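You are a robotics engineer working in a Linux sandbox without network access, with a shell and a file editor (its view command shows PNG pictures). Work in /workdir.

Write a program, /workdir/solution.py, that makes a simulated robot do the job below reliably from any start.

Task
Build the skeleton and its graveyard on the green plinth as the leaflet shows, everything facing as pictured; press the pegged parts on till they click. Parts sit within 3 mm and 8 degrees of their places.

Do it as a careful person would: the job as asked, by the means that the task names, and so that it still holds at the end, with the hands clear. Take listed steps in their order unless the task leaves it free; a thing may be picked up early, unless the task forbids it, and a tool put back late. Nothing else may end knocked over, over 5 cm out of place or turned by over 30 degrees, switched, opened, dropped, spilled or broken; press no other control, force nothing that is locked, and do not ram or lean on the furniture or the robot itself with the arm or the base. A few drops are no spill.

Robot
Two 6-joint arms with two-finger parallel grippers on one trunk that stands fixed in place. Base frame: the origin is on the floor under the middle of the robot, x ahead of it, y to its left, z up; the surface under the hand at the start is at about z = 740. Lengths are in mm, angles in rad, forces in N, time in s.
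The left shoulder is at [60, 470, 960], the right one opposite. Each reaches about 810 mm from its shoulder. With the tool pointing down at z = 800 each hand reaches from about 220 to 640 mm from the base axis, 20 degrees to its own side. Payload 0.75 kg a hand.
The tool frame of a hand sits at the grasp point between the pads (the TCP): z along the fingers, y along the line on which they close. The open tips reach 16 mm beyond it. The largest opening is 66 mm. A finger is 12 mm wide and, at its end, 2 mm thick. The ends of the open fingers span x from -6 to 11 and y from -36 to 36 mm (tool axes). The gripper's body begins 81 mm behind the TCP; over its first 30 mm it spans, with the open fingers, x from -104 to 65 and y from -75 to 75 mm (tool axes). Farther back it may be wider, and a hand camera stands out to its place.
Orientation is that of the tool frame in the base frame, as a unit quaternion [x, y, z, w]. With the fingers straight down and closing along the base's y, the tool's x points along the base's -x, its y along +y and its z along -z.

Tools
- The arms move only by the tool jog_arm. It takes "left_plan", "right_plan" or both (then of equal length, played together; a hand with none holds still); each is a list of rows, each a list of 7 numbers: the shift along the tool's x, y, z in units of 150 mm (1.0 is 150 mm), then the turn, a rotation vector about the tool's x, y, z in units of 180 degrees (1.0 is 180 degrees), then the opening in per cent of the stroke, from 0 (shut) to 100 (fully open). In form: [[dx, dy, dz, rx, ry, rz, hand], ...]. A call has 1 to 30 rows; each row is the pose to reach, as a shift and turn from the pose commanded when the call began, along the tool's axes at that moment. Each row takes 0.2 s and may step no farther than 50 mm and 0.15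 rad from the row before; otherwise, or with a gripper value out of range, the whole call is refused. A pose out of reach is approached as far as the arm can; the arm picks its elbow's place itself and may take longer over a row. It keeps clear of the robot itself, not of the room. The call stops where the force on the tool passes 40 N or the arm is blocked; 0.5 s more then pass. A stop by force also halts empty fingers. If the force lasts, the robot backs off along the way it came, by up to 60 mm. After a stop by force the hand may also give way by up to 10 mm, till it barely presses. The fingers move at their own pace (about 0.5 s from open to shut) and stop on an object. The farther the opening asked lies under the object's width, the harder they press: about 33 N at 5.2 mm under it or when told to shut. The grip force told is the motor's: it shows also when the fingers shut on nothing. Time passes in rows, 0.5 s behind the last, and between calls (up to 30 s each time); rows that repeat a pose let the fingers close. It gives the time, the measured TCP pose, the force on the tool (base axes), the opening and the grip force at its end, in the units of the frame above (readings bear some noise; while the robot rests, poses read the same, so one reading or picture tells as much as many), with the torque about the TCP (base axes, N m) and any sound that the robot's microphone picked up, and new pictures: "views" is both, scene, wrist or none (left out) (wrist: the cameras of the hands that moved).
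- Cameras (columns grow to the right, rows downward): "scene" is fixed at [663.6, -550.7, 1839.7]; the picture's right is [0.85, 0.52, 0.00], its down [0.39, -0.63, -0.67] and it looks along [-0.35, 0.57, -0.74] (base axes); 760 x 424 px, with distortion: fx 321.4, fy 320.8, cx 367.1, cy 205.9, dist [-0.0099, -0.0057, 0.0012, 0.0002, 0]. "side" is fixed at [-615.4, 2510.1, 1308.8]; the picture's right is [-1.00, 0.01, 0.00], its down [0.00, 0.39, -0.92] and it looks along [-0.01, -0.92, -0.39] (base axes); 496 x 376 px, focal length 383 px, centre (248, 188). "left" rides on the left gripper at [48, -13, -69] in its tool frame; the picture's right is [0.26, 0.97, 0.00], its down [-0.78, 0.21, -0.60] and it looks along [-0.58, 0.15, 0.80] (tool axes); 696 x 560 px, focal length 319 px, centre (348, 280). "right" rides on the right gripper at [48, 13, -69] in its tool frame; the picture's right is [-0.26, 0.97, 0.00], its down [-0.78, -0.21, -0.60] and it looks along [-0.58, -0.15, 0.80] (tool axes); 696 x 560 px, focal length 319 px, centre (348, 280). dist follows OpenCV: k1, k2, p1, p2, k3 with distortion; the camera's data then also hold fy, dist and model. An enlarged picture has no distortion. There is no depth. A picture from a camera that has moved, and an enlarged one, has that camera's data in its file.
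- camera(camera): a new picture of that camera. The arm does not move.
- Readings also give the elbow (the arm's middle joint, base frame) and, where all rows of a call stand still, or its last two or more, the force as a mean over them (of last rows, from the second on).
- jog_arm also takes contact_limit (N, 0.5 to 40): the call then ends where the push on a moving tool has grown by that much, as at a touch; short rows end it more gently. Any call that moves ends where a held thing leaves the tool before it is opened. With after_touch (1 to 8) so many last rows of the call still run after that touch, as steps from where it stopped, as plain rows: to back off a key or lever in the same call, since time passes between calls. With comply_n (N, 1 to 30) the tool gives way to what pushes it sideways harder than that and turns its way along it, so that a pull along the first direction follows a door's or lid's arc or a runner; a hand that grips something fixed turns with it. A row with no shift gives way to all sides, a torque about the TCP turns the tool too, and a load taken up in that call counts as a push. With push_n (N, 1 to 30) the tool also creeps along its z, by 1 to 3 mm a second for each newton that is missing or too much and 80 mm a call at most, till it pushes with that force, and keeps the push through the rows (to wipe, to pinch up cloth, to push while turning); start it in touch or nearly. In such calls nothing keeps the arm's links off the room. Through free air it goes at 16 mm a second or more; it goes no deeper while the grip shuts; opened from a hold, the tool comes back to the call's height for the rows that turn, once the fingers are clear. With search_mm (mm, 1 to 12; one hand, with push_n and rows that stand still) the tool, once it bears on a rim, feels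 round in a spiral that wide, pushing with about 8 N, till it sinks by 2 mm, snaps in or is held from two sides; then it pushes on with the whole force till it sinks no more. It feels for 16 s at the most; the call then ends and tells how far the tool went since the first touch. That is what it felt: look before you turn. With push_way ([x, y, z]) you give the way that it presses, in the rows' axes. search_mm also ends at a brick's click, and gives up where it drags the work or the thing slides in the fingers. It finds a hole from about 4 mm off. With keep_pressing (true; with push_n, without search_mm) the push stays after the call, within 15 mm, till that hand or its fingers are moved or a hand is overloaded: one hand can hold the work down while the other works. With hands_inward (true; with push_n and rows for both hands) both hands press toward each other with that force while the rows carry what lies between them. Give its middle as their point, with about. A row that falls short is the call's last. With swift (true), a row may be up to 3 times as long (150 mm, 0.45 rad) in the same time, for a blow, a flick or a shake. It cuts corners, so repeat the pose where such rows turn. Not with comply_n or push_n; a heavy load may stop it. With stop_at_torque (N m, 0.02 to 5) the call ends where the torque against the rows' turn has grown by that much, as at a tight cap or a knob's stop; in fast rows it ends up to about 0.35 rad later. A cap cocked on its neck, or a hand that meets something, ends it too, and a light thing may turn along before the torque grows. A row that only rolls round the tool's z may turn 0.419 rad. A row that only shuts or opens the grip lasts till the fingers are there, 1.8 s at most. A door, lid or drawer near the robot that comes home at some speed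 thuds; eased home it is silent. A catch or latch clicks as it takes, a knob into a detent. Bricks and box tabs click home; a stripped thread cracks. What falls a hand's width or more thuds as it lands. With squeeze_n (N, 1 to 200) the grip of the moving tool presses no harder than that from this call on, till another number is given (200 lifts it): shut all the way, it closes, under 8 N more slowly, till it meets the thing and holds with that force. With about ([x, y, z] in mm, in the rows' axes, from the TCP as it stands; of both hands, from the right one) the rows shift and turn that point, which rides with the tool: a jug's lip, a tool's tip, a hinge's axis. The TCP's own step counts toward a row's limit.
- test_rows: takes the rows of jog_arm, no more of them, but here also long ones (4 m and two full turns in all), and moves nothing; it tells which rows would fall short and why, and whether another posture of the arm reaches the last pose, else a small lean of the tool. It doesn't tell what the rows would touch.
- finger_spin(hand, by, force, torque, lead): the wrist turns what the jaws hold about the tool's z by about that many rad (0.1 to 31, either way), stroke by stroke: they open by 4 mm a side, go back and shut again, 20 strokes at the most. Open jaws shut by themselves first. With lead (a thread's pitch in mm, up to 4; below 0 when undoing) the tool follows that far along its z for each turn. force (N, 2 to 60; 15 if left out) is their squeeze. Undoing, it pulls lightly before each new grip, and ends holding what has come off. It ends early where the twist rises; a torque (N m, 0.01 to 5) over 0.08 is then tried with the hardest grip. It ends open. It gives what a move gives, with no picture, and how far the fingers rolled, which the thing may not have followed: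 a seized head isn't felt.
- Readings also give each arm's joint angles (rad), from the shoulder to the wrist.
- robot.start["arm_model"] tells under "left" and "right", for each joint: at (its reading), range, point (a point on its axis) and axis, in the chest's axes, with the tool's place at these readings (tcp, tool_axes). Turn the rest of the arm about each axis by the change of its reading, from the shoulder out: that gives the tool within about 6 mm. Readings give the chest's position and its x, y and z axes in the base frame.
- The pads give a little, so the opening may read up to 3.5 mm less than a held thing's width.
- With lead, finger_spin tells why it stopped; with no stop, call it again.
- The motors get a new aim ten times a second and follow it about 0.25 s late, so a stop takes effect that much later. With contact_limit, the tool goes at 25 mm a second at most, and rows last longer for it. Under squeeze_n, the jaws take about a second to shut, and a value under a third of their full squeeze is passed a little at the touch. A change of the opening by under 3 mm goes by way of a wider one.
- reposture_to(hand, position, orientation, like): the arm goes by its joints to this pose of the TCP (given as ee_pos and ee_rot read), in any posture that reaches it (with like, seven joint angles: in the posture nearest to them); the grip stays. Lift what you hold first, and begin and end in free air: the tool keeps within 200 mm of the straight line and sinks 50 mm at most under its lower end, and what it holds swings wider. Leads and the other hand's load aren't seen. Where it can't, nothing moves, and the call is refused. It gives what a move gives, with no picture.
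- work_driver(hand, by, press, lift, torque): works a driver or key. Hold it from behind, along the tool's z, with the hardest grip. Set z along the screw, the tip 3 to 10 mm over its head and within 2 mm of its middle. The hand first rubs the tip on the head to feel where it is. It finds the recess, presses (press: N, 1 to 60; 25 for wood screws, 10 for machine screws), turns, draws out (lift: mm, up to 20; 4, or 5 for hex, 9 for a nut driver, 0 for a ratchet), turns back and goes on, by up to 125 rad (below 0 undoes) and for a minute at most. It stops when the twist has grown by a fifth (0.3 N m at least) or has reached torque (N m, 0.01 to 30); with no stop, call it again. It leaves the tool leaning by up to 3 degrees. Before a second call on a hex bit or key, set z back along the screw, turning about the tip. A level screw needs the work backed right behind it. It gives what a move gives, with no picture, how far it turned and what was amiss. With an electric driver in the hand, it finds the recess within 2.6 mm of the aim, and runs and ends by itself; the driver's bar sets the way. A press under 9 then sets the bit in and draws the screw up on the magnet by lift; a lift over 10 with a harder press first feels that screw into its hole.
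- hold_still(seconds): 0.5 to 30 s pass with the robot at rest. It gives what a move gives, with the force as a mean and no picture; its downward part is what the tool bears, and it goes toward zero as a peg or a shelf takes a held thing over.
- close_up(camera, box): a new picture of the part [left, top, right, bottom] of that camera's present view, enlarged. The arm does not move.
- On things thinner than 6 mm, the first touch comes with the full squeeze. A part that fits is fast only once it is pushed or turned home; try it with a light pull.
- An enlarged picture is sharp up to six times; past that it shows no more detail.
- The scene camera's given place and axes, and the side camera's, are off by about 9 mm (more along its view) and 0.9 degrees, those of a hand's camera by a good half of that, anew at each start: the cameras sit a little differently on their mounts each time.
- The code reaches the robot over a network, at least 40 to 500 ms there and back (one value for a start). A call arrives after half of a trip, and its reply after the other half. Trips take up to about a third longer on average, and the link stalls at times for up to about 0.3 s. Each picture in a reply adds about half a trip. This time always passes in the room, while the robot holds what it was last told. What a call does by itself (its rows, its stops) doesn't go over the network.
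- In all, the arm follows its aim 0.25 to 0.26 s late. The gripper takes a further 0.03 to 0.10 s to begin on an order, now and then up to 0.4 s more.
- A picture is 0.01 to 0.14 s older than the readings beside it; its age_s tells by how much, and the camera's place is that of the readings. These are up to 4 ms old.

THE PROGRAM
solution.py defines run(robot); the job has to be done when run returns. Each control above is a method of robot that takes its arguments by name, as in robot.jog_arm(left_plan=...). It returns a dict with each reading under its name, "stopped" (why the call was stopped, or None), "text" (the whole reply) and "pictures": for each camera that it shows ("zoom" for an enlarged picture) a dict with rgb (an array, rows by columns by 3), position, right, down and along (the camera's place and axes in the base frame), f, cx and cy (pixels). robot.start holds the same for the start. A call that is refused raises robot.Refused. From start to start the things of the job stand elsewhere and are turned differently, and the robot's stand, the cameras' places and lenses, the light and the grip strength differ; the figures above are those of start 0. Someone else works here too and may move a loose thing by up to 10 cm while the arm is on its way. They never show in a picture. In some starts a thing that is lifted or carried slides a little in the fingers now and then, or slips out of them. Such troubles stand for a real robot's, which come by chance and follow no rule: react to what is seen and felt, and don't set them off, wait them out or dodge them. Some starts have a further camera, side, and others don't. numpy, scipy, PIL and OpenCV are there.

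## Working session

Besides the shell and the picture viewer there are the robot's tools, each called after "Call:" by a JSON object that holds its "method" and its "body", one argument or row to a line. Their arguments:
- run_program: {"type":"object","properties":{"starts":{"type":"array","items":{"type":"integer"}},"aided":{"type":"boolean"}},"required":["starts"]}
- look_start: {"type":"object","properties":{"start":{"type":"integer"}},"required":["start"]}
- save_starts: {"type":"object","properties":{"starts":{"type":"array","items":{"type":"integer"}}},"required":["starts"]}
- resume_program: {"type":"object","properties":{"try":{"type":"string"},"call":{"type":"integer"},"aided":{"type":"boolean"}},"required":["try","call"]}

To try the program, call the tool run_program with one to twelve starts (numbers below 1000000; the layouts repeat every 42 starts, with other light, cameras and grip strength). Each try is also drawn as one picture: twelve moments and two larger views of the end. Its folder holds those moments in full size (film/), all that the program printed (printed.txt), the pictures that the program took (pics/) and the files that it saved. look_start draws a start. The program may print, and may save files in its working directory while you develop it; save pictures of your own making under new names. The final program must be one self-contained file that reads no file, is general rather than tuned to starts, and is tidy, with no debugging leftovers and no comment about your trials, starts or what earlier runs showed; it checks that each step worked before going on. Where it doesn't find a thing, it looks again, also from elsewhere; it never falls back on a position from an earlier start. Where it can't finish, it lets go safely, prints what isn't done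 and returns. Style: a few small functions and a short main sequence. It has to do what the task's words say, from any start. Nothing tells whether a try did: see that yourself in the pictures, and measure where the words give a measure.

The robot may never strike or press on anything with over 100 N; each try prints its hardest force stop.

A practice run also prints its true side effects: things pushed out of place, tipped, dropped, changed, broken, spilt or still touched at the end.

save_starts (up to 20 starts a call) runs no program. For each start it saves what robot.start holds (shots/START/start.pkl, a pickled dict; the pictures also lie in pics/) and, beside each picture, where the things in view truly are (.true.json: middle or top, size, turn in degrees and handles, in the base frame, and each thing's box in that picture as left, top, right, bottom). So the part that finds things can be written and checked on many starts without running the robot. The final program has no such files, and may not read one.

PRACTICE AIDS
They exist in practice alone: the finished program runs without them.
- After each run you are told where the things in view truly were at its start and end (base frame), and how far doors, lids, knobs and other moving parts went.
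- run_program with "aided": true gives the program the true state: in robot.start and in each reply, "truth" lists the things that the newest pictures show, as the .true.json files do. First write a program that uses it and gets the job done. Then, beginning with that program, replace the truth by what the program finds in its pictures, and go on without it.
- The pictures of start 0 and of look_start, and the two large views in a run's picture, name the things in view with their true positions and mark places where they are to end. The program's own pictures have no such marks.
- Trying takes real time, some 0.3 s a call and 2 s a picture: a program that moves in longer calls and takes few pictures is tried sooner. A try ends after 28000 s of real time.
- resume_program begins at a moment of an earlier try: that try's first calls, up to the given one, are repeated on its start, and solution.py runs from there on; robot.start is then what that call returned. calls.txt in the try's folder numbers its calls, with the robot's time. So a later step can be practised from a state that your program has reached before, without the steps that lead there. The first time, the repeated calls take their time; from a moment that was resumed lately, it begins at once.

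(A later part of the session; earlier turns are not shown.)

```bash
cd /workdir; ls; ls src dev runs; wc -l src/*.py dev/*.py; cat src/a_geo.py src/b_models.py
```

```text
dev
pics
runs
shots
solution.py
src
start0
dev:
base.py
bundle.py
cal0.pkl
lib.py
logw.py
mont.py
rl.py
t1.py
t10.py
t2.py
t3.py
t4.py
t5.py
t6.py
t7.py
t8.py
t9.py
vis.py

runs:
004_start0
005_start0
006_start0
007_start0
008_start0
008_start42
009_start0
010_start0

src:
a_geo.py
b_models.py
c_vision.py
d_arm.py
e_survey.py
y_dev.py
  144 src/a_geo.py
    8 src/b_models.py
  143 src/c_vision.py
  178 src/d_arm.py
   56 src/e_survey.py
    8 src/y_dev.py
   43 dev/base.py
   31 dev/bundle.py
   18 dev/lib.py
   14 dev/logw.py
   16 dev/mont.py
   16 dev/rl.py
   15 dev/t1.py
   16 dev/t10.py
   28 dev/t2.py
   30 dev/t3.py
   36 dev/t4.py
   21 dev/t5.py
   19 dev/t6.py
   42 dev/t7.py
   12 dev/t8.py
   13 dev/t9.py
  110 dev/vis.py
 1017 total
import cv2
import numpy as np
from numpy import radians as rad
from numpy.linalg import inv, norm
from scipy.spatial import ConvexHull
from scipy.spatial.transform import Rotation

TABLE = 740.0
X, Y, Z = np.eye(3)


# ---------------------------------------------------------------- poses (4 x 4 matrices)

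def pose(shift=(0, 0, 0), turn=(0, 0, 0)):
    T = np.eye(4)
    T[:3, :3] = cv2.Rodrigues(np.array(turn, float))[0]
    T[:3, 3] = shift
    return T


def flat(x, y, z, yaw=0.0):
    return pose((x, y, z), Z * yaw)


def twist(T):
    return np.r_[T[:3, 3], Rotation.from_matrix(T[:3, :3]).as_rotvec()]


def apply(T, points):
    return np.asarray(points) @ T[:3, :3].T + T[:3, 3]


def unit(v):
    return v / norm(v, axis=-1, keepdims=True)


def heading(T):
    return np.arctan2(T[1, 0] - T[0, 1], T[0, 0] + T[1, 1])


def raised(T, height):
    return pose(Z * height) @ T


DOWN = pose(turn=Y * np.pi)


# ---------------------------------------------------------------- shapes made of convex solids

def box(x, y, z0, z1, at=(0, 0)):
    corners = ((-1, -1), (1, -1), (1, 1), (-1, 1))
    return np.array([[at[0] + i * x / 2, at[1] + j * y / 2, z] for z in (z0, z1) for i, j in corners], float)


def ring(r, z, at=(0, 0), n=20):
    a = np.arange(n) * 2 * np.pi / n
    return np.c_[at[0] + r * np.cos(a), at[1] + r * np.sin(a), np.full(n, z)]


def drum(r0, r1, z0, z1, at=(0, 0), n=20):
    return np.r_[ring(r0, z0, at, n), ring(r1, z1, at, n)]


def peg(width, z0, z1, at=(0, 0), bevel=1.3):
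    return np.r_[box(width, width, z0, z1 - 1.5, at), box(width - 2 * bevel, width - 2 * bevel, z1, z1, at)]


def ball(centre, radii):
    n = int(np.clip(14 * np.round(np.max(radii)), 40, 260))
    k = np.arange(n) + 0.5
    z = 1 - 2 * k / n
    s = np.sqrt(1 - z * z)
    return np.c_[s * np.cos(2.39996 * k), s * np.sin(2.39996 * k), z] * radii * (1 + 2 / n) + centre


def rod(a, b, r):
    return np.r_[ball(a, r), ball(b, r)]


def plate(outline, thickness):
    """A solid from its outline in x and z."""
    return np.array([[x, y, z] for x, z in outline for y in (-thickness / 2, thickness / 2)], float)


def mirrored(*solids):
    return [V * [s, 1, 1] for V in solids for s in (1, -1)]


def rim(x, y, z, at=(0, 0)):
    return box(x, y, z, z, at)[:4]


class Shape:
    """Convex solids, and the rims of holes in their tops, with points sampled along all edges."""

    def __init__(self, solids, rims=(), step=1.5):
        self.solids, self.planes, edges = solids, [], []
        self.corners = np.concatenate([*solids, *rims])
        first = 0
        for k, V in enumerate(solids):
            hull = ConvexHull(V)
            faces = hull.equations
            self.planes.append(faces[np.unique(faces.round(5), axis=0, return_index=True)[1]])
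            for f, (ends, beside) in enumerate(zip(hull.simplices + first, hull.neighbors)):
                edges += [[ends[i - 1], ends[i - 2], k, *faces[f, :3], *faces[g, :3]] for i, g in enumerate(beside)
                          if g > f and faces[f, :3] @ faces[g, :3] < 0.99999]
            first += len(V)
        for loop in rims:
            edges += [[first + i, first + (i + 1) % len(loop), -1, *Z, *Z] for i in range(len(loop))]
            first += len(loop)
        edges = np.array(edges)
        start, end = self.corners[edges[:, :2].astype(int).T]
        length = norm(end - start, axis=1)
        count = np.ceil(length / step).astype(int)
        i = np.repeat(np.arange(len(count)), count)
        along = np.concatenate([(np.arange(n) + 0.5) / n for n in count])[:, None]
        self.idx, self.t = edges[i, :2].astype(int), along  # DEV
        self.points, self.tangents = start[i] + along * (end - start)[i], unit(end - start)[i]
        self.lengths, self.owner, self.sides = (length / count)[i], edges[i, 2], edges[i, 3:].reshape(-1, 2, 3)
        self.sharp = (self.sides.prod(1).sum(1) < 0.5) | (self.owner < 0)
        self.bounds = [((V.min(0) + V.max(0)) / 2, norm(np.ptp(V, axis=0)) / 2) for V in solids]

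    def hides(self, points, eye, margin=-0.05, owner=-1):
        """Which of the points the shape hides from the eye."""
        hidden, rays = np.zeros(len(points), bool), eye - points
        ways = unit(rays)
        for k, (faces, (centre, radius)) in enumerate(zip(self.planes, self.bounds)):
            to = centre - points
            near = (to * to).sum(1) - (to * ways).sum(1) ** 2 < (radius + margin + 1) ** 2
            i = np.flatnonzero(near & ~hidden & (owner != k))
            rate = rays[i] @ faces[:, :3].T + 1e-9
            t = (margin - points[i] @ faces[:, :3].T - faces[:, 3]) / rate
            hidden[i] = np.where(rate < 0, t, 0).max(1, initial=0) < np.where(rate > 0, t, 1).min(1, initial=1)
        return hidden

    def visible(self, eye):
        """The edge points that show from the eye: outlines and sharp edges."""
        facing = np.einsum('nsk,nk->ns', self.sides, eye - self.points) > 0
        i = np.flatnonzero((facing[:, 0] != facing[:, 1]) | (facing[:, 0] & self.sharp))
        return i[~self.hides(self.points[i], eye, owner=self.owner[i])]

    def distance(self, points):
        """About how far the points lie outside the shape."""
        return np.min([(points @ faces[:, :3].T + faces[:, 3]).max(1) for faces in self.planes], axis=0)


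# ---------------------------------------------------------------- the kit

PLINTH = Shape([np.r_[box(190, 114, 0, 13), box(174, 130, 0, 13)], box(71, 49, 13, 16.5, (0, 19)),
                box(68.1, 46.1, 16, 53, (0, 19)), peg(10, 53, 61, (0, 26)), peg(8, 13, 20, (-66, -6))],
               [*mirrored(rim(24.2, 6.3, 13, (66, 42)), rim(24.1, 6.2, 13, (66, -52)), rim(6.2, 10.2, 53, (15, 5))),
                ring(6.4, 13, (66, -6))], step=2.5)
```

```bash
cd /workdir; cat src/c_vision.py src/d_arm.py
```

```text
# ---------------------------------------------------------------- pictures

def camera_pose(picture):
    T = pose(picture['position'])
    T[:3, :3] = Rotation.from_matrix(np.c_[picture['right'], picture['down'], picture['along']]).as_matrix()
    return T


class View:
    """A picture, the camera's pose in the base frame, and the pixels that the fingers leave free."""

    def __init__(self, picture, camera):
        self.rgb, self.camera = picture['rgb'], camera
        self.f, self.centre = picture['f'], np.array([picture['cx'], picture['cy']]) - 0.5
        self.image = cv2.GaussianBlur(np.sqrt(self.rgb.astype('f') / 255 + 0.01), (0, 0), 0.7)
        self.free = np.zeros(self.rgb.shape[:2], np.uint8)
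        self.free[3:-3, 3:-3] = 1
        self.maps = {}

    def project(self, points):
        """Pixels of points given in the camera's frame."""
        return self.centre + self.f * points[..., :2] / np.maximum(points[..., 2:], 1)

    def pixel(self, points):
        return self.project(apply(inv(self.camera), points))

    def ground(self, pixels, z):
        """Where the rays through the pixels meet the height z."""
        rays = np.c_[(np.reshape(pixels, (-1, 2)) - self.centre) / self.f, np.ones(np.size(pixels) // 2)]
        rays = rays @ self.camera[:3, :3].T
        return self.camera[:3, 3] + rays * (z - self.camera[2, 3]) / np.minimum(rays[:, 2:], -0.01)

    def at(self, table, pixels, *more):
        u, v = np.moveaxis(np.clip(np.rint(pixels), 0, np.array(self.free.shape[::-1]) - 1).astype(int), -1, 0)
        return table[(v, u, *more)]

    def cover(self, solids, T, margin=4):
        """Marks what the solids (at T in the camera's frame) hide."""
        for V in solids:
            outline = cv2.convexHull(np.int32(self.project(apply(T, V))))
            cv2.fillConvexPoly(self.free, outline, 0)
            cv2.polylines(self.free, [outline], True, 0, 2 * margin)

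    def edge_map(self, spread):
        """For 8 directions, how surely an edge of that direction lies within the spread of each pixel."""
        if spread not in self.maps:
            dx, dy = (cv2.Sobel(self.image, -1, i, 1 - i, scale=1 / 8) for i in (1, 0))
            xx, xy, yy = (dx * dx).sum(2), (dx * dy).sum(2), (dy * dy).sum(2)
            strength, angle, layers = (xx + yy) / (xx + yy + 0.015 ** 2), np.arctan2(2 * xy, xx - yy), []
            for k in range(8):
                layer = strength * np.maximum(np.cos(angle - k * np.pi / 4), 0) ** 2
                layer = cv2.GaussianBlur(cv2.dilate(layer, np.ones((spread, spread))), (0, 0), spread / 2)
                layers.append(np.where(self.free, layer, 0.2))
            self.maps[spread] = np.dstack(layers)
        return self.maps[spread]

    def nearest_edges(self, pixels, normals, reach):
        """The likeliest edge along each normal: its distance and how clear it is."""
        steps, rows = np.arange(-reach - 2, reach + 3), np.arange(len(pixels))
        line = pixels[:, None] + normals[:, None] * steps[:, None]
        aside = (normals[:, ::-1] * [1, -1])[:, None]
        colours = sum(cv2.remap(self.image, (line + k * aside).astype('f'), None, cv2.INTER_LINEAR,
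                                borderMode=cv2.BORDER_REPLICATE) for k in (-1.5, 0, 1.5))
        slope = norm(colours[:, 2:] - colours[:, :-2], axis=2) / 6
        mid = slope[:, 1:-1]
        peaks = (mid >= slope[:, :-2]) & (mid >= slope[:, 2:]) & (self.at(self.free, line[:, 2:-2]) > 0)
        j = (peaks * mid / (mid + 0.03) * np.exp(-(steps[2:-2] / reach) ** 2)).argmax(1)
        a, b, c = slope[rows, j], slope[rows, j + 1], slope[rows, j + 2]
        distance = steps[j + 2] + np.clip((a - c) / 2 / np.minimum(a - 2 * b + c, -1e-9), -0.5, 0.5)
        return distance, peaks[rows, j] * b * b / (b * b + 0.012 ** 2)


class Fit:
    """A shape's pose in the base frame, the share of its edges found (score), and the information on the pose."""

    def __init__(self, T, score=0.0, information=None, length=0.0):
        self.T, self.score, self.information, self.length = T, score, information, length


def outline(view, shape, T, others=()):
    """The visible edge points of the shape at T: index, pixel, normal in the picture and length in pixels."""
    eye, seen = view.camera[:3, 3], inv(view.camera) @ T
    i = shape.visible(apply(inv(T), eye))
    for other, place in others:
        i = i[~other.hides(apply(inv(place) @ T, shape.points[i]), apply(inv(place), eye), 0.5)]
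    pixels = view.project(apply(seen, shape.points[i]))
    way = view.project(apply(seen, shape.points[i] + shape.tangents[i] * shape.lengths[i, None] / 10)) - pixels + 1e-9
    return i, pixels, unit(way)[:, ::-1] * [1, -1], np.minimum(10 * norm(way, axis=1), 6)


def refine(view, shape, T, spread, others=(), reaches=(8, 5, 3, 3), prior=None):
    """Moves the shape till its edges lie on those in the picture; spread says how firmly the prior holds it."""
    prior = T if prior is None else prior
    hold = np.diag(np.array(spread, float) ** -2) if np.ndim(spread) == 1 else spread
    for reach in reaches:
        i, pixels, normals, length = outline(view, shape, T, others)
        free = view.at(view.free, pixels) > 0
        if free.sum() < 8:
            return Fit(T)
        points, pixels, normals, length = shape.points[i[free]], pixels[free], normals[free], length[free]
        distance, clear = view.nearest_edges(pixels, normals, reach)
        edges = pixels + normals * distance[:, None]
        for scale in np.maximum(0.6, reach * np.array([0.5, 0.3, 0.2, 0.15])):
            seen = inv(view.camera) @ T
            P = apply(seen, points)
            miss = ((edges - view.project(P)) * normals).sum(1)
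            pull = view.f / P[:, 2:] * np.c_[normals, -(normals * P[:, :2]).sum(1) / P[:, 2]] @ seen[:3, :3]
            J = np.c_[pull, np.cross(points, pull)]
            weight = clear * length / 30 / (scale + miss ** 2 / scale) ** 2
            information = J.T @ (J * weight[:, None])
            step = np.linalg.solve(information + hold, J.T @ (weight * miss) - hold @ twist(inv(prior) @ T))
            T = T @ pose(step[:3], step[3:])
    found = (clear * length / (1 + miss ** 2)).sum()
    fit = Fit(T, found / length.sum(), information, found)
    fit.dev = dict(i=i[free], tgt=edges, n=normals, w=clear * length / 6, e=miss)  # DEV
    return fit


def grid(radius, step, axes=(X, Y)):
    line = np.arange(-round(radius / step), round(radius / step) + 1) * step
    return np.stack(np.meshgrid(*[line] * len(axes)), -1).reshape(-1, len(axes)) @ np.array(axes)


def search(view, shape, guesses, radius, spread, others=(), axes=(X, Y), keep=4, blur=3):
    """Tries each guessed pose at all shifts within the radius, refines the best few and ranks them."""
    edges, ranked = view.edge_map(blur), []
    shifts = grid(radius, blur * norm(guesses[0][:3, 3] - view.camera[:3, 3]) / view.f, axes)
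    for T in guesses:
        i, _, normals, length = outline(view, shape, T, others)
        if len(i):
            some = np.searchsorted(np.cumsum(length), np.linspace(0, length.sum(), 90, endpoint=False))
            way = np.rint(np.arctan2(normals[some, 1], normals[some, 0]) * 8 / np.pi).astype(int) % 8
            scores = view.at(edges, view.pixel(apply(T, shape.points[i[some]]) + shifts[:, None]), way).mean(1)
            for _ in range(-(-keep // len(guesses))):
                best = shifts[scores.argmax()]
                ranked.append((scores.max(), pose(best) @ T))
                scores[norm(shifts - best, axis=1) < radius / 3] = 0
    ranked.sort(key=lambda item: -item[0])
    reaches = (3 * blur, 2 * blur, 4, 3, 3)
    fits = [refine(view, shape, T, spread, others, reaches) for _, T in ranked[:keep]]
    return sorted(fits, key=lambda fit: -fit.score) or [Fit(guesses[0])]


# ---------------------------------------------------------------- the arms

UPPER_ARM, FOREARM, HAND = 305.9, 300.0, 199.7
SHOULDER = {'left': np.array([60, 470, 960.0]), 'right': np.array([60, -470, 960.0])}
FLANGE = pose(X * HAND, Y * np.pi / 2) @ pose(turn=Z * 0)
STIFFNESS = np.array([43, 265, 227, 10.4, 37.1, 10.4]) * 1000  # N mm / rad
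DEAD_BAND = rad([0.25, 0.66, 0.46, 0.12, 0.08, 0.3])
OPEN = 66.0


def joint_frames(side, q):
    steps = zip((SHOULDER[side], 0 * X, UPPER_ARM * X, FOREARM * X, 0 * X, 0 * X), (Z, Y, Y, X, Y, X), q)
    T, frames = np.eye(4), []
    for shift, axis, angle in steps:
        T = T @ pose(shift, axis * angle)
        frames.append((T[:3, 3], T[:3, :3] @ axis))
    return frames, T @ FLANGE


def forward(side, q):
    return joint_frames(side, q)[1]


def joints(side, T):
    """The joint angles for a tool pose, elbow up; beyond reach, those of the stretched arm."""
    d = T[:3, 3] - HAND * T[:3, 2] - SHOULDER[side]
    span, waist, rise = norm(d), np.arctan2(d[1], d[0]), np.arctan2(d[2], norm(d[:2]))
    up = rise + np.arccos(min(1, (span ** 2 + UPPER_ARM ** 2 - FOREARM ** 2) / (2 * span * UPPER_ARM)))
    fore = rise - np.arccos(min(1, (span ** 2 - UPPER_ARM ** 2 + FOREARM ** 2) / (2 * span * FOREARM)))
    M = (pose(turn=Y * fore) @ pose(turn=-Z * waist) @ T @ inv(FLANGE))[:3, :3]
    return np.array([waist, -up, up - fore, np.arctan2(M[1, 0], -M[2, 0]), np.arccos(np.clip(M[0, 0], -1, 1)),
                     np.arctan2(M[0, 1], M[0, 2])])


class Calibration:
    """A Kalman filter for the joints' errors, the cameras' mounts and the plinth's place."""

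    def __init__(self):
        arm = np.r_[rad([2, 2, 2, 3, 3, 3]), rad([1, 0.5, 0.5, 0.7, 0.7, 0.3]), rad([0.7, 0.5]), [4] * 3, [0.008] * 3]
        self.x, self.P = np.zeros(43), np.diag(np.r_[arm, arm, 0, 0, 0] ** 2)
        self.first = {'left': 0, 'right': 20}

    def errors(self, side, q, x=None):
        """True joint angles less those read: offsets, errors of scale, and sag."""
        e = (self.x if x is None else x)[self.first[side]:]
        middle = np.array([-0.8 * np.sign(SHOULDER[side][1]), -0.9, 1.2, 0, 1.3, 0])
        reach = np.cos(q[1]) + np.cos(q[1] + q[2]) - 1.5
        return e[:6] + e[6:12] * (q - middle) + np.r_[0, e[12:14] * reach, 0, 0, 0]

    def mount(self, side, x=None):
        e = (self.x if x is None else x)[self.first[side] + 14:]
        return pose(e[:3], e[3:6])

    def camera(self, side, q, nominal, x=None):
        return forward(side, q + self.errors(side, q, x)) @ self.mount(side, x) @ nominal

    def plinth(self, x=None):
        e = (self.x if x is None else x)[40:]
        return flat(e[0], e[1], TABLE, e[2])

    def plinth_moved(self, T, spread=(40, 40, 0.2)):
        self.x[40:], self.P[40:], self.P[:, 40:] = (T[0, 3], T[1, 3], heading(T)), 0, 0
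        self.P[40:, 40:] = np.diag(np.square(spread))

    def update(self, miss, noise, gate=40):
        """Corrects the state so that miss(state) gets small; refuses what does not fit the rest."""
        x = self.x
        for _ in range(3):
            r = miss(x)
            H = np.array([(miss(x + 1e-5 * e) - r) / 1e-5 for e in np.eye(len(x))]).T
            r = r + H @ (self.x - x)
            S = H @ self.P @ H.T + noise
            gain = self.P @ H.T @ inv(S)
            x = self.x - gain @ r
        self.surprise = r @ inv(S) @ r
        if self.surprise < gate:
            self.x, self.P = x, self.P - gain @ S @ gain.T
        return self.surprise < gate


def finger_solids(width):
    blade = np.array([[x, y, z] for z, xs, ys in ((16, (-2.0, 7.9), (0, 1.1)), (-38, (-22.7, 17.8), (5.85, 27.6)))
                      for x in xs for y in ys])
    root = np.r_[blade[4:], [[-29, 8, -58], [-29, 31, -58]], ring(11, 7, (20, -54))[:, [0, 2, 1]],
                 ring(11, 31, (20, -54))[:, [0, 2, 1]]]
    return [(V + Y * width / 2) * [1, s, 1] for V in (blade, root) for s in (1, -1)]


class Arm:
    def __init__(self, robot, side, calibration):
        self.robot, self.side, self.calibration = robot, side, calibration
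        self.read(robot.start)
        self.command, self.bias, self.opening = self.q, np.zeros(6), OPEN
        self.nominal = inv(forward(side, self.q)) @ camera_pose(robot.start['pictures'][side])

    def read(self, reply):
        T = pose(reply[self.side + '_ee_pos'])
        T[:3, :3] = Rotation.from_quat(reply[self.side + '_ee_rot']).as_matrix()
        self.reply, self.q = reply, joints(self.side, T)
        self.width, self.force = reply[self.side + '_width'], np.array(reply[self.side + '_contact_force'])

    @property
    def tool(self):
        """Where the tool truly is."""
        return forward(self.side, self.q + self.calibration.errors(self.side, self.q))

    def aim(self, T):
        """The joint readings at which the tool truly is at T."""
        q = joints(self.side, T)
        return q - self.calibration.errors(self.side, q - self.calibration.errors(self.side, q))

    def play(self, commands, **options):
        """Plays joint commands as rows; returns why they were stopped, if they were."""
        for k in range(0, len(commands), 20):
            back = inv(forward(self.side, self.command))
            rows = [[*(twist(back @ forward(self.side, q)) / np.repeat([150, np.pi], 3)).tolist(),
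                     100 * self.opening / OPEN] for q in commands[k:k + 20]]
            self.read(self.robot.jog_arm(**{self.side + '_plan': rows}, **options))
            self.command = commands[k:k + 20][-1]
            if self.reply['stopped']:
                self.command = self.q
                return self.reply['stopped']

    def follow(self, path, **options):
        """Goes through joint readings, leading each joint by its friction, and rests at the last."""
        commands, lead, last = [], np.zeros(6), self.q
        for q in path:
            lead = np.where(abs(q - last) > 2e-4, np.sign(q - last), lead)
            commands.append(q + self.bias + lead * DEAD_BAND)
            last = q
        moved = abs(path[-1] - path[max(-4, -len(path))]) > rad(0.1)
        stopped = self.play(commands + commands[-1:] * 2 + [last + self.bias], **options)
        if not stopped:
            self.bias = self.bias + np.where(moved, 0.7, 0.4) * np.clip(last - self.q, -0.03, 0.03)
        return stopped

    def route(self, T, step=35.0):
        """Joint readings on a straight way to T, easing in and out."""
        start, (a, b) = self.tool, (joints(self.side, P) for P in (self.tool, T))
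        mid = [forward(self.side, a + (b - a) * s) for s in np.linspace(0, 1, 9)]
        turn = sum(norm(twist(inv(P) @ Q)[3:]) for P, Q in zip(mid, mid[1:]))
        n = max(1.0, norm(T[:3, 3] - start[:3, 3]) / step, turn / 0.115)
        share = np.cumsum([0.5] + [1.0] * int(np.ceil(n - 1)) + [0.5, 0.25, 0.1])
        path = []
        for s in share / share[-1]:
            P = forward(self.side, a + (b - a) * s)
            P[:3, 3] = start[:3, 3] + (T[:3, 3] - start[:3, 3]) * s
            path.append(self.aim(P))
        return path

    def move(self, T, within=None, step=35.0, **options):
        """Goes straight to T, and corrects till the tool is within so many mm of it."""
        stopped = self.follow(self.route(T, step), **options)
        for _ in range(4):
            if stopped or not within or norm(self.tool[:3, 3] - T[:3, 3]) < within:
                break
            stopped = self.follow([self.aim(T)])
        return stopped

    def grip(self, opening, rows=3, **options):
        self.opening = opening
        return self.play([self.command] * rows, **options)

    def look(self, box=None):
        if box is None:
            picture = self.robot.camera(camera=self.side)['pictures'][self.side]
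        else:
            picture = self.robot.close_up(camera=self.side, box=[int(b) for b in box])['pictures']['zoom']
        return self.view(picture)

    def view(self, picture):
        q = joints(self.side, camera_pose(picture) @ inv(self.nominal))
        view = View(picture, self.calibration.camera(self.side, q, self.nominal))
        view.q = q
        view.cover(finger_solids(self.width), inv(self.calibration.mount(self.side) @ self.nominal))
        return view
```

```bash
cd /workdir; cat src/e_survey.py src/y_dev.py; cat dev/lib.py dev/logw.py dev/rl.py dev/mont.py; cat dev/bundle.py; cat solution.py | head -150
```

```text
# ---------------------------------------------------------------- finding things

FREE = (15, 15, 15, 0.06, 0.06, 0.1)
TURNS = np.arange(0, 360, 6)


def measure_mount(arm, picture):
    """Finds how the camera sits on the hand from the outline of the fingers."""
    blades = Shape(finger_solids(arm.width)[:2], step=1)
    blades.sharp[:] = False
    blades.sides[blades.points[:, 2] < -24] = 0
    view = View(picture, arm.nominal)
    fit = search(view, blades, [np.eye(4)], 10, (4, 4, 4, 0.008, 0.008, 0.008), axes=(X, Y, Z), keep=8, blur=7)[0]
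    noise = inv(fit.information + np.eye(6) * 1e-6) + np.diag([0.1] * 3 + [0.001] * 3) ** 2 if fit.score > 0.6 else None
    log('mount', arm.side, fit.score, twist(fit.T))
    return noise is not None and arm.calibration.update(lambda x: twist(arm.calibration.mount(arm.side, x) @ fit.T), noise)


def green_patch(view):
    """The middle of the largest green patch on the table, and its area."""
    r, g, b = np.moveaxis(cv2.GaussianBlur(view.image, (0, 0), 1.5), 2, 0)
    count, labels = cv2.connectedComponents(np.uint8((g > 1.03 * r) & (g > 1.14 * b) & (g > 0.35) & (view.free > 0)))
    best = (0, None)
    for k in np.argsort(-np.bincount(labels.ravel())[1:])[:3] + 1:
        points = view.ground(np.argwhere(labels == k)[::5, ::-1], TABLE + 13)
        hull = cv2.convexHull(points[:, :2].astype('f'))
        (x, y), sides, _ = cv2.minAreaRect(hull)
        if max(sides) < 260 and min(sides) > 70:
            best = max(best, (cv2.contourArea(hull), (x, y)), key=lambda item: item[0])
    return best


def learn_from_plinth(arm, view, fit):
    seen, cal = inv(view.camera) @ fit.T, arm.calibration
    lever = np.eye(6)
    lever[:3, 3:] = np.cross(np.eye(3), inv(seen)[:3, 3]).T * -1
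    noise = inv(fit.information + np.eye(6) * 1e-6) + lever @ np.diag([0.6] * 3 + [0.002] * 3) ** 2 @ lever.T
    ok = cal.update(lambda x: twist(inv(cal.camera(arm.side, view.q, arm.nominal, x) @ seen) @ cal.plinth(x)), noise)
    view.camera = cal.camera(arm.side, view.q, arm.nominal)
    fit.T = view.camera @ seen
    return ok


def tool_looking_at(arm, target, distance, azimuth, slope, row=-0.45):
    """A tool pose whose camera sees the target above the fingers, from that direction."""
    R = pose(turn=Z * azimuth) @ pose(turn=-Y * slope) @ DOWN
    ray = unit(apply(arm.nominal, [0, row, 1]) - arm.nominal[:3, 3])
    R = R @ pose(turn=unit(np.cross(ray, Z)) * np.arccos(ray[2]))
    return pose(target - R[:3, :3] @ (ray * distance + arm.nominal[:3, 3])) @ R


def reachable(arm, T, margin=0.0):
    q = joints(arm.side, T)
    return q[2] > 0.36 + margin and -1.9 < q[1] < -0.22 - margin / 2 and abs(q[3]) < 1.5 and 0.35 < q[4] < 2.1 - margin and abs(q[5]) < 2.95 - margin


_out = open('out.txt', 'w')
np.set_printoptions(precision=2, suppress=True, linewidth=220)


def log(*a):
    print(*[round(float(x), 2) if isinstance(x, (float, np.floating)) else x for x in a], file=_out, flush=True)
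import sys,pickle,json,glob,os
sys.path.insert(0,'/workdir/dev')
from rl import load
from mont import mont
for _f in sorted(glob.glob('/workdir/src/[a-x]_*.py')): exec(compile(open(_f).read(),_f,'exec'))
np.set_printoptions(precision=2,suppress=True,linewidth=220)
def log(*a): print(*[round(float(x), 2) if isinstance(x, (float, np.floating)) else x for x in a])
def draw(im,view,shape,T,col=(255,0,255),k=1,org=(0,0),others=()):
    i=outline(view,shape,T,others)[0]; d=shape.tangents[i]*shape.lengths[i,None]*.3
    for a,b in zip(view.pixel(apply(T,shape.points[i]-d))-org,view.pixel(apply(T,shape.points[i]+d))-org):
        if np.abs(np.r_[a,b]).max()<5000: cv2.line(im,tuple(np.int32(((a+.5)*k-.5)*16)),tuple(np.int32(((b+.5)*k-.5)*16)),col,1,cv2.LINE_AA,4)
    return im
def crop(view,shape,T,size=340,pad=1.25,lines=True,others=(),col=(255,0,255)):
    p=view.pixel(apply(T,shape.corners)); c=(p.min(0)+p.max(0))/2; h=max(np.ptp(p,axis=0).max()*pad/2,10); org=c-h; k=size/2/h
    im=cv2.warpAffine(view.rgb[...,::-1],np.array([[k,0,(.5-org[0])*k-.5],[0,k,(.5-org[1])*k-.5]]),(size,size),flags=cv2.INTER_CUBIC)
    return draw(im,view,shape,T,col,k,org,others) if lines else im
class Dummy:
    def __init__(s,start): s.start=start
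import pickle as _pk, cv2 as _cv2, time as _time
class Logged:
    """Development wrapper: records every call and reply."""
    def __init__(s,robot):
        s._r=robot; s.start=robot.start; s.Refused=robot.Refused; s._f=open('log.pkl','wb'); s.n=0; s._put('start',{},robot.start)
    def _put(s,name,kw,r):
        q=dict(r); q['pictures']={c:{**p,'rgb':_cv2.imencode('.jpg',p['rgb'],[_cv2.IMWRITE_JPEG_QUALITY,97,_cv2.IMWRITE_JPEG_SAMPLING_FACTOR,_cv2.IMWRITE_JPEG_SAMPLING_FACTOR_444])[1]} for c,p in r.get('pictures',{}).items()}
        _pk.dump((name,kw,q),s._f); s._f.flush()
    def note(s,what,**kw):
        _pk.dump(('note',dict(what=what,**kw),{}),s._f); s._f.flush()
    def __getattr__(s,name):
        def call(**kw):
            r=getattr(s._r,name)(**kw); s.n+=1; s._put(name,kw,r); return r
        return call
import pickle,cv2,glob
class Pic(dict):
    def __getitem__(s,k):
        v=dict.__getitem__(s,k)
        if k=='rgb' and v.ndim<3: return cv2.imdecode(v,1)
        return v
def load(run):
    d=run if '/' in str(run) else sorted(glob.glob(f'/workdir/runs/{int(run):03d}_*'))[0]
    L=[]
    with open(d+'/log.pkl','rb') as f:
        while True:
            try: n,kw,r=pickle.load(f)
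            except (EOFError,pickle.UnpicklingError): break
            if 'pictures' in r: r['pictures']={c:Pic(p) for c,p in r['pictures'].items()}
            L.append((n,kw,r))
    return L
import sys,cv2,numpy as np,os
def mont(files,out='/tmp/m.png',cols=2,scale=1,flip=True,label=True):
    ims=[]
    for f in files:
        im=cv2.imread(f) if isinstance(f,str) else f
        if flip: im=im[::-1,::-1].copy()
        if scale!=1: im=cv2.resize(im,None,fx=scale,fy=scale,interpolation=cv2.INTER_AREA if scale<1 else cv2.INTER_CUBIC)
        if label and isinstance(f,str): cv2.putText(im,os.path.basename(f)[:-4],(4,16),0,0.5,(255,0,255),1)
        ims.append(im)
    h=max(i.shape[0] for i in ims); w=max(i.shape[1] for i in ims)
    rows=(len(ims)+cols-1)//cols
    M=np.zeros((rows*h,cols*w,3),np.uint8)
    for k,i in enumerate(ims): M[k//cols*h:k//cols*h+i.shape[0],k%cols*w:k%cols*w+i.shape[1]]=i
    cv2.imwrite(out,M)
if __name__=='__main__':
    mont(sys.argv[4:],cols=int(sys.argv[1]),scale=float(sys.argv[2]),flip=sys.argv[3]=='1')
from vis import *
def verts(m): return np.concatenate(list(m[0])+[l for l,n in m[1]])
def bundle(model,par,free,views,Ts,reaches=(6,4,3,3,2,2),shared=None,others=None,psig=2.,sig=None,verbose=True,step=1.5):
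    """model(par)->(solids,rims). Ts: shape in camera per view. Poses are free per view (sig) unless sig is tiny."""
    par=dict(par); p0=dict(par); Ts=list(Ts); T0=list(Ts); nf=len(free)
    sig=np.array([20,20,20,.1,.1,.1]) if sig is None else np.array(sig,float)
    for reach in reaches:
        m=model(par); sh=Shape(*m,step=step); V0=verts(m)
        dV=[(verts(model({**par,k:par[k]+1e-4}))-V0)/1e-4 for k in free]
        dV=np.stack(dV,-1)
        A=np.eye(nf)/psig**2; b=np.array([p0[k]-par[k] for k in free])/psig**2; keep=[]; sc=[]
        for k,(v,T) in enumerate(zip(views,Ts)):
            T,s,o=fit(sh,v,T,sig=sig,reaches=(reach,),full=True,T0=T0[k],others=others[k] if others else ()); Ts[k]=T; sc.append(s)
            if o is None: continue
            i=o['i']; n=o['n']; Pc=apply(T,sh.P[i]); e=((o['tgt']-v.px(Pc))*n).sum(1)
            g=v.f/Pc[:,2:]*np.c_[n,-(n*Pc[:,:2]).sum(1)/Pc[:,2]]@T[:3,:3]
            Jp=np.c_[g,np.cross(sh.P[i],g)]
            dP=dV[sh.idx[i,0]]*(1-sh.t[i,:,None])+dV[sh.idx[i,1]]*sh.t[i,:,None]
            Jq=np.einsum('ni,nik->nk',g,dP)
            s_=max(.8,reach*.5); W=o['w']/(1+(e/s_)**2)**2/s_**2*.2
            Wp=np.diag(1/sig**2)
            Hpp=Jp.T@(Jp*W[:,None])+Wp; Hpq=Jp.T@(Jq*W[:,None]); K=np.linalg.solve(Hpp,Hpq)
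            A+=Jq.T@(Jq*W[:,None])-Hpq.T@K; b+=Jq.T@(W*e)-K.T@(Jp.T@(W*e)-Wp@twist(inv(T0[k])@T))
        d=np.linalg.solve(A,b)
        for k,x in zip(free,d): par[k]+=x
    if verbose:
        print('score %.2f'%np.mean(sc),' '.join(f'{k}={par[k]:.2f}({s:.2f})' for k,s in zip(free,np.sqrt(np.diag(inv(A))))))
    return par,Ts,sc
def finger_mask(views):
    m=np.max([cv2.GaussianBlur(v.rgb,(0,0),1).max(2) for v in views],0)<135
    return 1-cv2.dilate(cv2.morphologyEx(m.astype('u1'),cv2.MORPH_OPEN,np.ones((3,3))),np.ones((11,11)))
import numpy as np, cv2, pickle
from scipy.spatial.transform import Rotation as Rot
DOWN=np.diag([-1.,1,-1])
def Rz(a): return Rot.from_rotvec([0,0,a]).as_matrix()
def Ry(a): return Rot.from_rotvec([0,a,0]).as_matrix()
def Rx(a): return Rot.from_rotvec([a,0,0]).as_matrix()
rad=np.radians
class Arm:
    def __init__(s,robot,side):
        s.robot,s.side=robot,side
        s.r=robot.start
        s.p,s.R=s.read(); s.g=100
    def read(s):
        return np.array(s.r[s.side+'_ee_pos'],float),Rot.from_quat(s.r[s.side+'_ee_rot']).as_matrix()
    def go(s,p=None,R=None,g=None,step=30,astep=0.12,hold=0,**kw):
        p=s.p if p is None else np.array(p,float); R=s.R if R is None else R
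        g=s.g if g is None else g
        while True:
            d=s.R.T@(p-s.p); w=Rot.from_matrix(s.R.T@R).as_rotvec()
            n=int(max(1,np.ceil(np.linalg.norm(d)/step),np.ceil(np.linalg.norm(w)/astep)))
            m=min(n,30-hold)
            rows=[[*(d*i/n/150),*(w*i/n/np.pi),g] for i in range(1,m+1)]
            rows+=[rows[-1]]*hold
            s.r=s.robot.jog_arm(**{s.side+'_plan':[[float(x) for x in r] for r in rows]},**kw)
            s.p=s.p+s.R@d*m/n; s.R=s.R@Rot.from_rotvec(w*m/n).as_matrix(); s.g=g
            if s.r['stopped']:
                print('STOP',s.r['stopped']); s.p,s.R=s.read(); return s.r
            if m==n: return s.r
def proj(c,P):
    d=np.asarray(P,float)-c['position']; z=d@c['along']
    return np.stack([c['cx']+c['f']*(d@c['right'])/z,c['cy']+c.get('fy',c['f'])*(d@c['down'])/z],-1)
def ik(side,p,R):
    s=1 if side=='left' else -1
    d=np.asarray(p)-200*R[:,2]-[60,470*s,960]; D=np.linalg.norm(d)
    if D>600: return None
    az=np.arctan2(d[1],d[0]); el=np.arctan2(d[2],np.hypot(*d[:2]))
    fore=el-np.arccos((D*D+300**2-306**2)/(2*D*300))
    F=Rz(az)@Ry(-fore)
    M=F.T@R
    z=M[:,2]; q6=np.arccos(z[0]); q5=np.arctan2(z[1],-z[2])
    N=(Rx(q5)@Ry(q6)).T@M
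    q7=np.arctan2(N[1,0],-N[2,0])
    return D,az,q5,q6,q7
import pickle as _pk, cv2 as _cv2, time as _time
class Logged:
    """Development wrapper: records every call and reply."""
    def __init__(s,robot):
        s._r=robot; s.start=robot.start; s.Refused=robot.Refused; s._f=open('log.pkl','wb'); s.n=0; s._put('start',{},robot.start)
    def _put(s,name,kw,r):
        q=dict(r); q['pictures']={c:{**p,'rgb':_cv2.imencode('.jpg',p['rgb'],[_cv2.IMWRITE_JPEG_QUALITY,97,_cv2.IMWRITE_JPEG_SAMPLING_FACTOR,_cv2.IMWRITE_JPEG_SAMPLING_FACTOR_444])[1]} for c,p in r.get('pictures',{}).items()}
        _pk.dump((name,kw,q),s._f); s._f.flush()
    def note(s,what,**kw):
        _pk.dump(('note',dict(what=what,**kw),{}),s._f); s._f.flush()
    def __getattr__(s,name):
        def call(**kw):
            r=getattr(s._r,name)(**kw); s.n+=1; s._put(name,kw,r); return r
        return call
def run(robot):
    robot=Logged(robot); out=open('out.txt','w')
    def P(*a): print(*a,file=out,flush=True)
    np.set_printoptions(precision=1,suppress=True,linewidth=200)
    a=Arm(robot,'right'); l=Arm(robot,'left')
    l.go([330,230,1000],Rx(rad(-55))@Rz(rad(-90))@DOWN,g=100)
    a.go([330,-100,980],DOWN,g=50)
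    for y in(0,90,180):
        a.go(R=Rz(rad(y))@DOWN,hold=1,astep=.1) if y<180 else (a.go(R=Rz(rad(135))@DOWN),a.go(R=Rz(rad(180))@DOWN,hold=1))
        c=robot.camera(camera='left')['pictures']['left']; u,v=proj(c,a.p+[0,0,70])
        robot.close_up(camera='left',box=[int(u-110),int(v-110),int(u+110),int(v+110)])
        u,v=proj(c,a.p+[0,0,30])
        robot.close_up(camera='left',box=[int(u-60),int(v-60),int(u+60),int(v+60)])
    a.go(R=Rz(rad(90))@DOWN); a.go(R=DOWN)
    l.go([300,350,1050],DOWN)
    a.go([400,-150,900],DOWN)
    for ax in range(3):
        p0=a.p.copy(); r0=a.read()[0]; rec=[]
        for d in list(range(1,13))+list(range(11,-13,-1))+list(range(-11,1)):
            p=p0.copy(); p[ax]+=d; a.go(p); robot.note('cmd',p=a.p,R=a.R); rec.append((d,*(a.read()[0]-p0),*a.r['right_contact_force']))
        P('axis',ax); P(np.array(rec)[1::2].T)
    a.go([330,-150,900],DOWN,g=100)
    for yaw in(0,90,179):
      a.go(R=Rz(rad(yaw))@DOWN)
      for z in(760,800,850,900):
        for x in range(300,90,-10):
            d=a.R.T@(np.array([x,-150,z])-a.p)
            r=robot.test_rows(right_plan=[[*map(float,d/150),0,0,0,100]])
            if 'short' in r['text']: P(yaw,z,x,r['text'][40:150]); break
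    P(r)
```

```bash
cd /workdir; ls runs/007_start0 runs/006_start0 runs/004_start0/pics start0/pics; cat shots/0/pics/*right*.true.json | head -c 2500; ls shots/0 shots/0/pics
```

```text
runs/004_start0/pics:
000_left.json
000_left.png
000_right.json
000_right.png
000_scene.json
000_scene.png
000_side.json
000_side.png
001_zoom.json
001_zoom.png
002_zoom.json
002_zoom.png
003_zoom.json
003_zoom.png
004_zoom.json
004_zoom.png
005_zoom.json
005_zoom.png
006_zoom.json
006_zoom.png
007_zoom.json
007_zoom.png
008_right.json
008_right.png

runs/006_start0:
calls.txt
film
film.png
panel00.png
panel01.png
panel02.png
panel03.png
panel10.png
panel11.png
panel12.png
panel13.png
panel20.png
panel21.png
panel22.png
panel23.png
pics
printed.txt
solution.py

runs/007_start0:
calls.txt
film
film.png
panel10.png
panel11.png
panel12.png
panel13.png
panel20.png
panel21.png
panel22.png
panel23.png
pics
printed.txt
solution.py

start0/pics:
000_left.json
000_left.png
000_right.json
000_right.png
000_scene.json
000_scene.png
000_side.json
000_side.png
{"time_s": 0.0, "things": [{"name": "graveyard plinth", "centre": [421.0, -101.0, 771.0], "size": [190.0, 130.0, 62.0], "yaw": -135.0, "tilt": 0, "foot_top_z": [740.0, 802.0], "box": [323, 84, 518, 261]}, {"name": "gravestone", "centre": [486.0, -260.0, 776.0], "size": [38.0, 8.0, 67.0], "yaw": -90.0, "tilt": 0, "foot_top_z": [743.0, 810.0], "box": [287, 254, 320, 284]}, {"name": "grave cross", "centre": [486.0, -336.0, 779.0], "size": [38.0, 8.0, 72.0], "yaw": -90.0, "tilt": 0, "foot_top_z": [743.0, 815.0], "box": [249, 264, 267, 292]}, {"name": "picket fence", "centre": [431.0, -260.0, 766.0], "size": [48.0, 6.0, 46.0], "yaw": -90.0, "tilt": 0, "foot_top_z": [743.0, 789.0], "box": [269, 216, 311, 241]}, {"name": "picket fence", "centre":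 [431.0, -336.0, 766.0], "size": [48.0, 6.0, 46.0], "yaw": -90.0, "tilt": 0, "foot_top_z": [743.0, 789.0], "box": [213, 228, 256, 252]}, {"name": "toy candle", "centre": [388.0, -298.0, 770.0], "size": [12.0, 12.0, 54.0], "yaw": -90.0, "tilt": 0, "foot_top_z": [743.0, 797.0], "box": [238, 191, 257, 213]}, {"name": "leg bone", "centre": [464.0, 169.0, 767.0], "size": [64.0, 8.0, 54.0], "yaw": 180.0, "tilt": 0, "foot_top_z": [740.0, 794.0], "box": [671, 134, 696, 210]}, {"name": "arm bone", "centre": [465.0, 93.0, 768.0], "size": [60.0, 8.0, 44.0], "yaw": 180.0, "tilt": 4, "foot_top_z": [744.0, 792.0], "box": [590, 159, 620, 211]}, {"name": "leg bone", "centre": [464.0, 131.0, 767.0], "size": [64.0, 8.0, 54.0], "yaw": 180.0, "tilt": 0, "foot_top_z": [740.0, 794.0], "box": [630, 143, 675, 216]}, {"name": "arm bone", "centre": [465.0, 55.0, 768.0], "size": [60.0, 8.0, 44.0], "yaw": 180.0, "tilt": 4, "foot_top_z": [744.0, 792.0], "box": [554, 168, 572, 206]}, {"name": "grinning pumpkin", "centre": [220.0, -148.0, 755.0], "size": [34.0, 34.0, 29.0], "yaw": 99.0, "tilt": 0, "foot_top_z": [740.0, 769.0]}, {"name": "raven", "centre": [233.0, -206.0, 757.0], "size": [32.0, 16.0, 35.0], "yaw": 78.0, "tilt": 0, "foot_top_z": [740.0, 775.0], "box": [242, 0, 291, 24]}, {"name": "pelvis", "centre": [472.0, 232.0, 753.0], "size": [53.0, 19.0, 27.0], "yaw": 179.0, "tilt": 0, "foot_top_z": [740.0, 767.0]}, {"name": "backbone", "centre": [335.0, 226.0, 758.0], "size": [20.0, 20.0, 36.0], "yaw": -136.0, "tilt": 0, "foot_top_z": [740.0, 776.0]}, {"name": "ribcage", "centre": [212.0, 63.0, 765.0], "size": [83.0, 33.0, 51.0], "yaw": -77.0, "tilt": 0, "foot_top_z": [740.0, 791.0]}, {"name": "grinning skull", "centre": [354.0, 86.0, 773.0], "sizeshots/0:
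pics
start.pkl

shots/0/pics:
000_left.json
000_left.png
000_left.true.json
000_right.json
000_right.png
000_right.true.json
000_scene.json
000_scene.png
000_scene.true.json
000_side.json
000_side.png
000_side.true.json
```

View /workdir/start0/pics/000_scene.png

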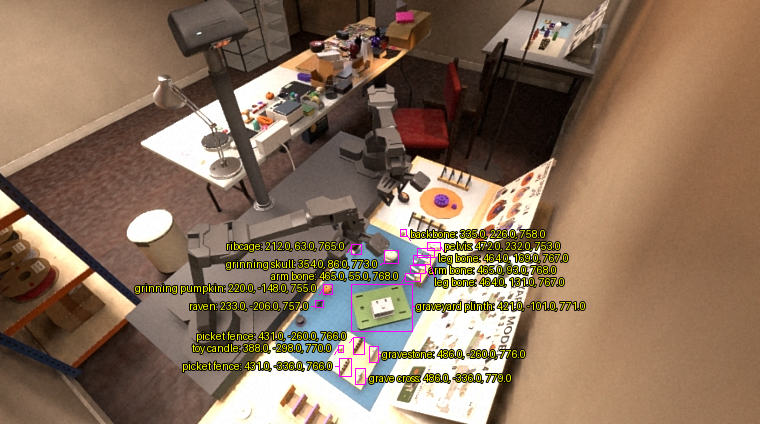

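```bash
cd /workdir; rm -f /tmp/m.png; python dev/mont.py 2 1 1 runs/004_start0/pics/005_zoom.png runs/004_start0/pics/006_zoom.png runs/004_start0/pics/007_zoom.png runs/004_start0/pics/008_right.png; cp /tmp/m.png /tmp/m1.png; python dev/mont.py 4 0.6 0 runs/007_start0/panel*.png; python -c "
import cv2;print(cv2.imread('/tmp/m.png').shape)"
```

```text
(672, 1440, 3)
```

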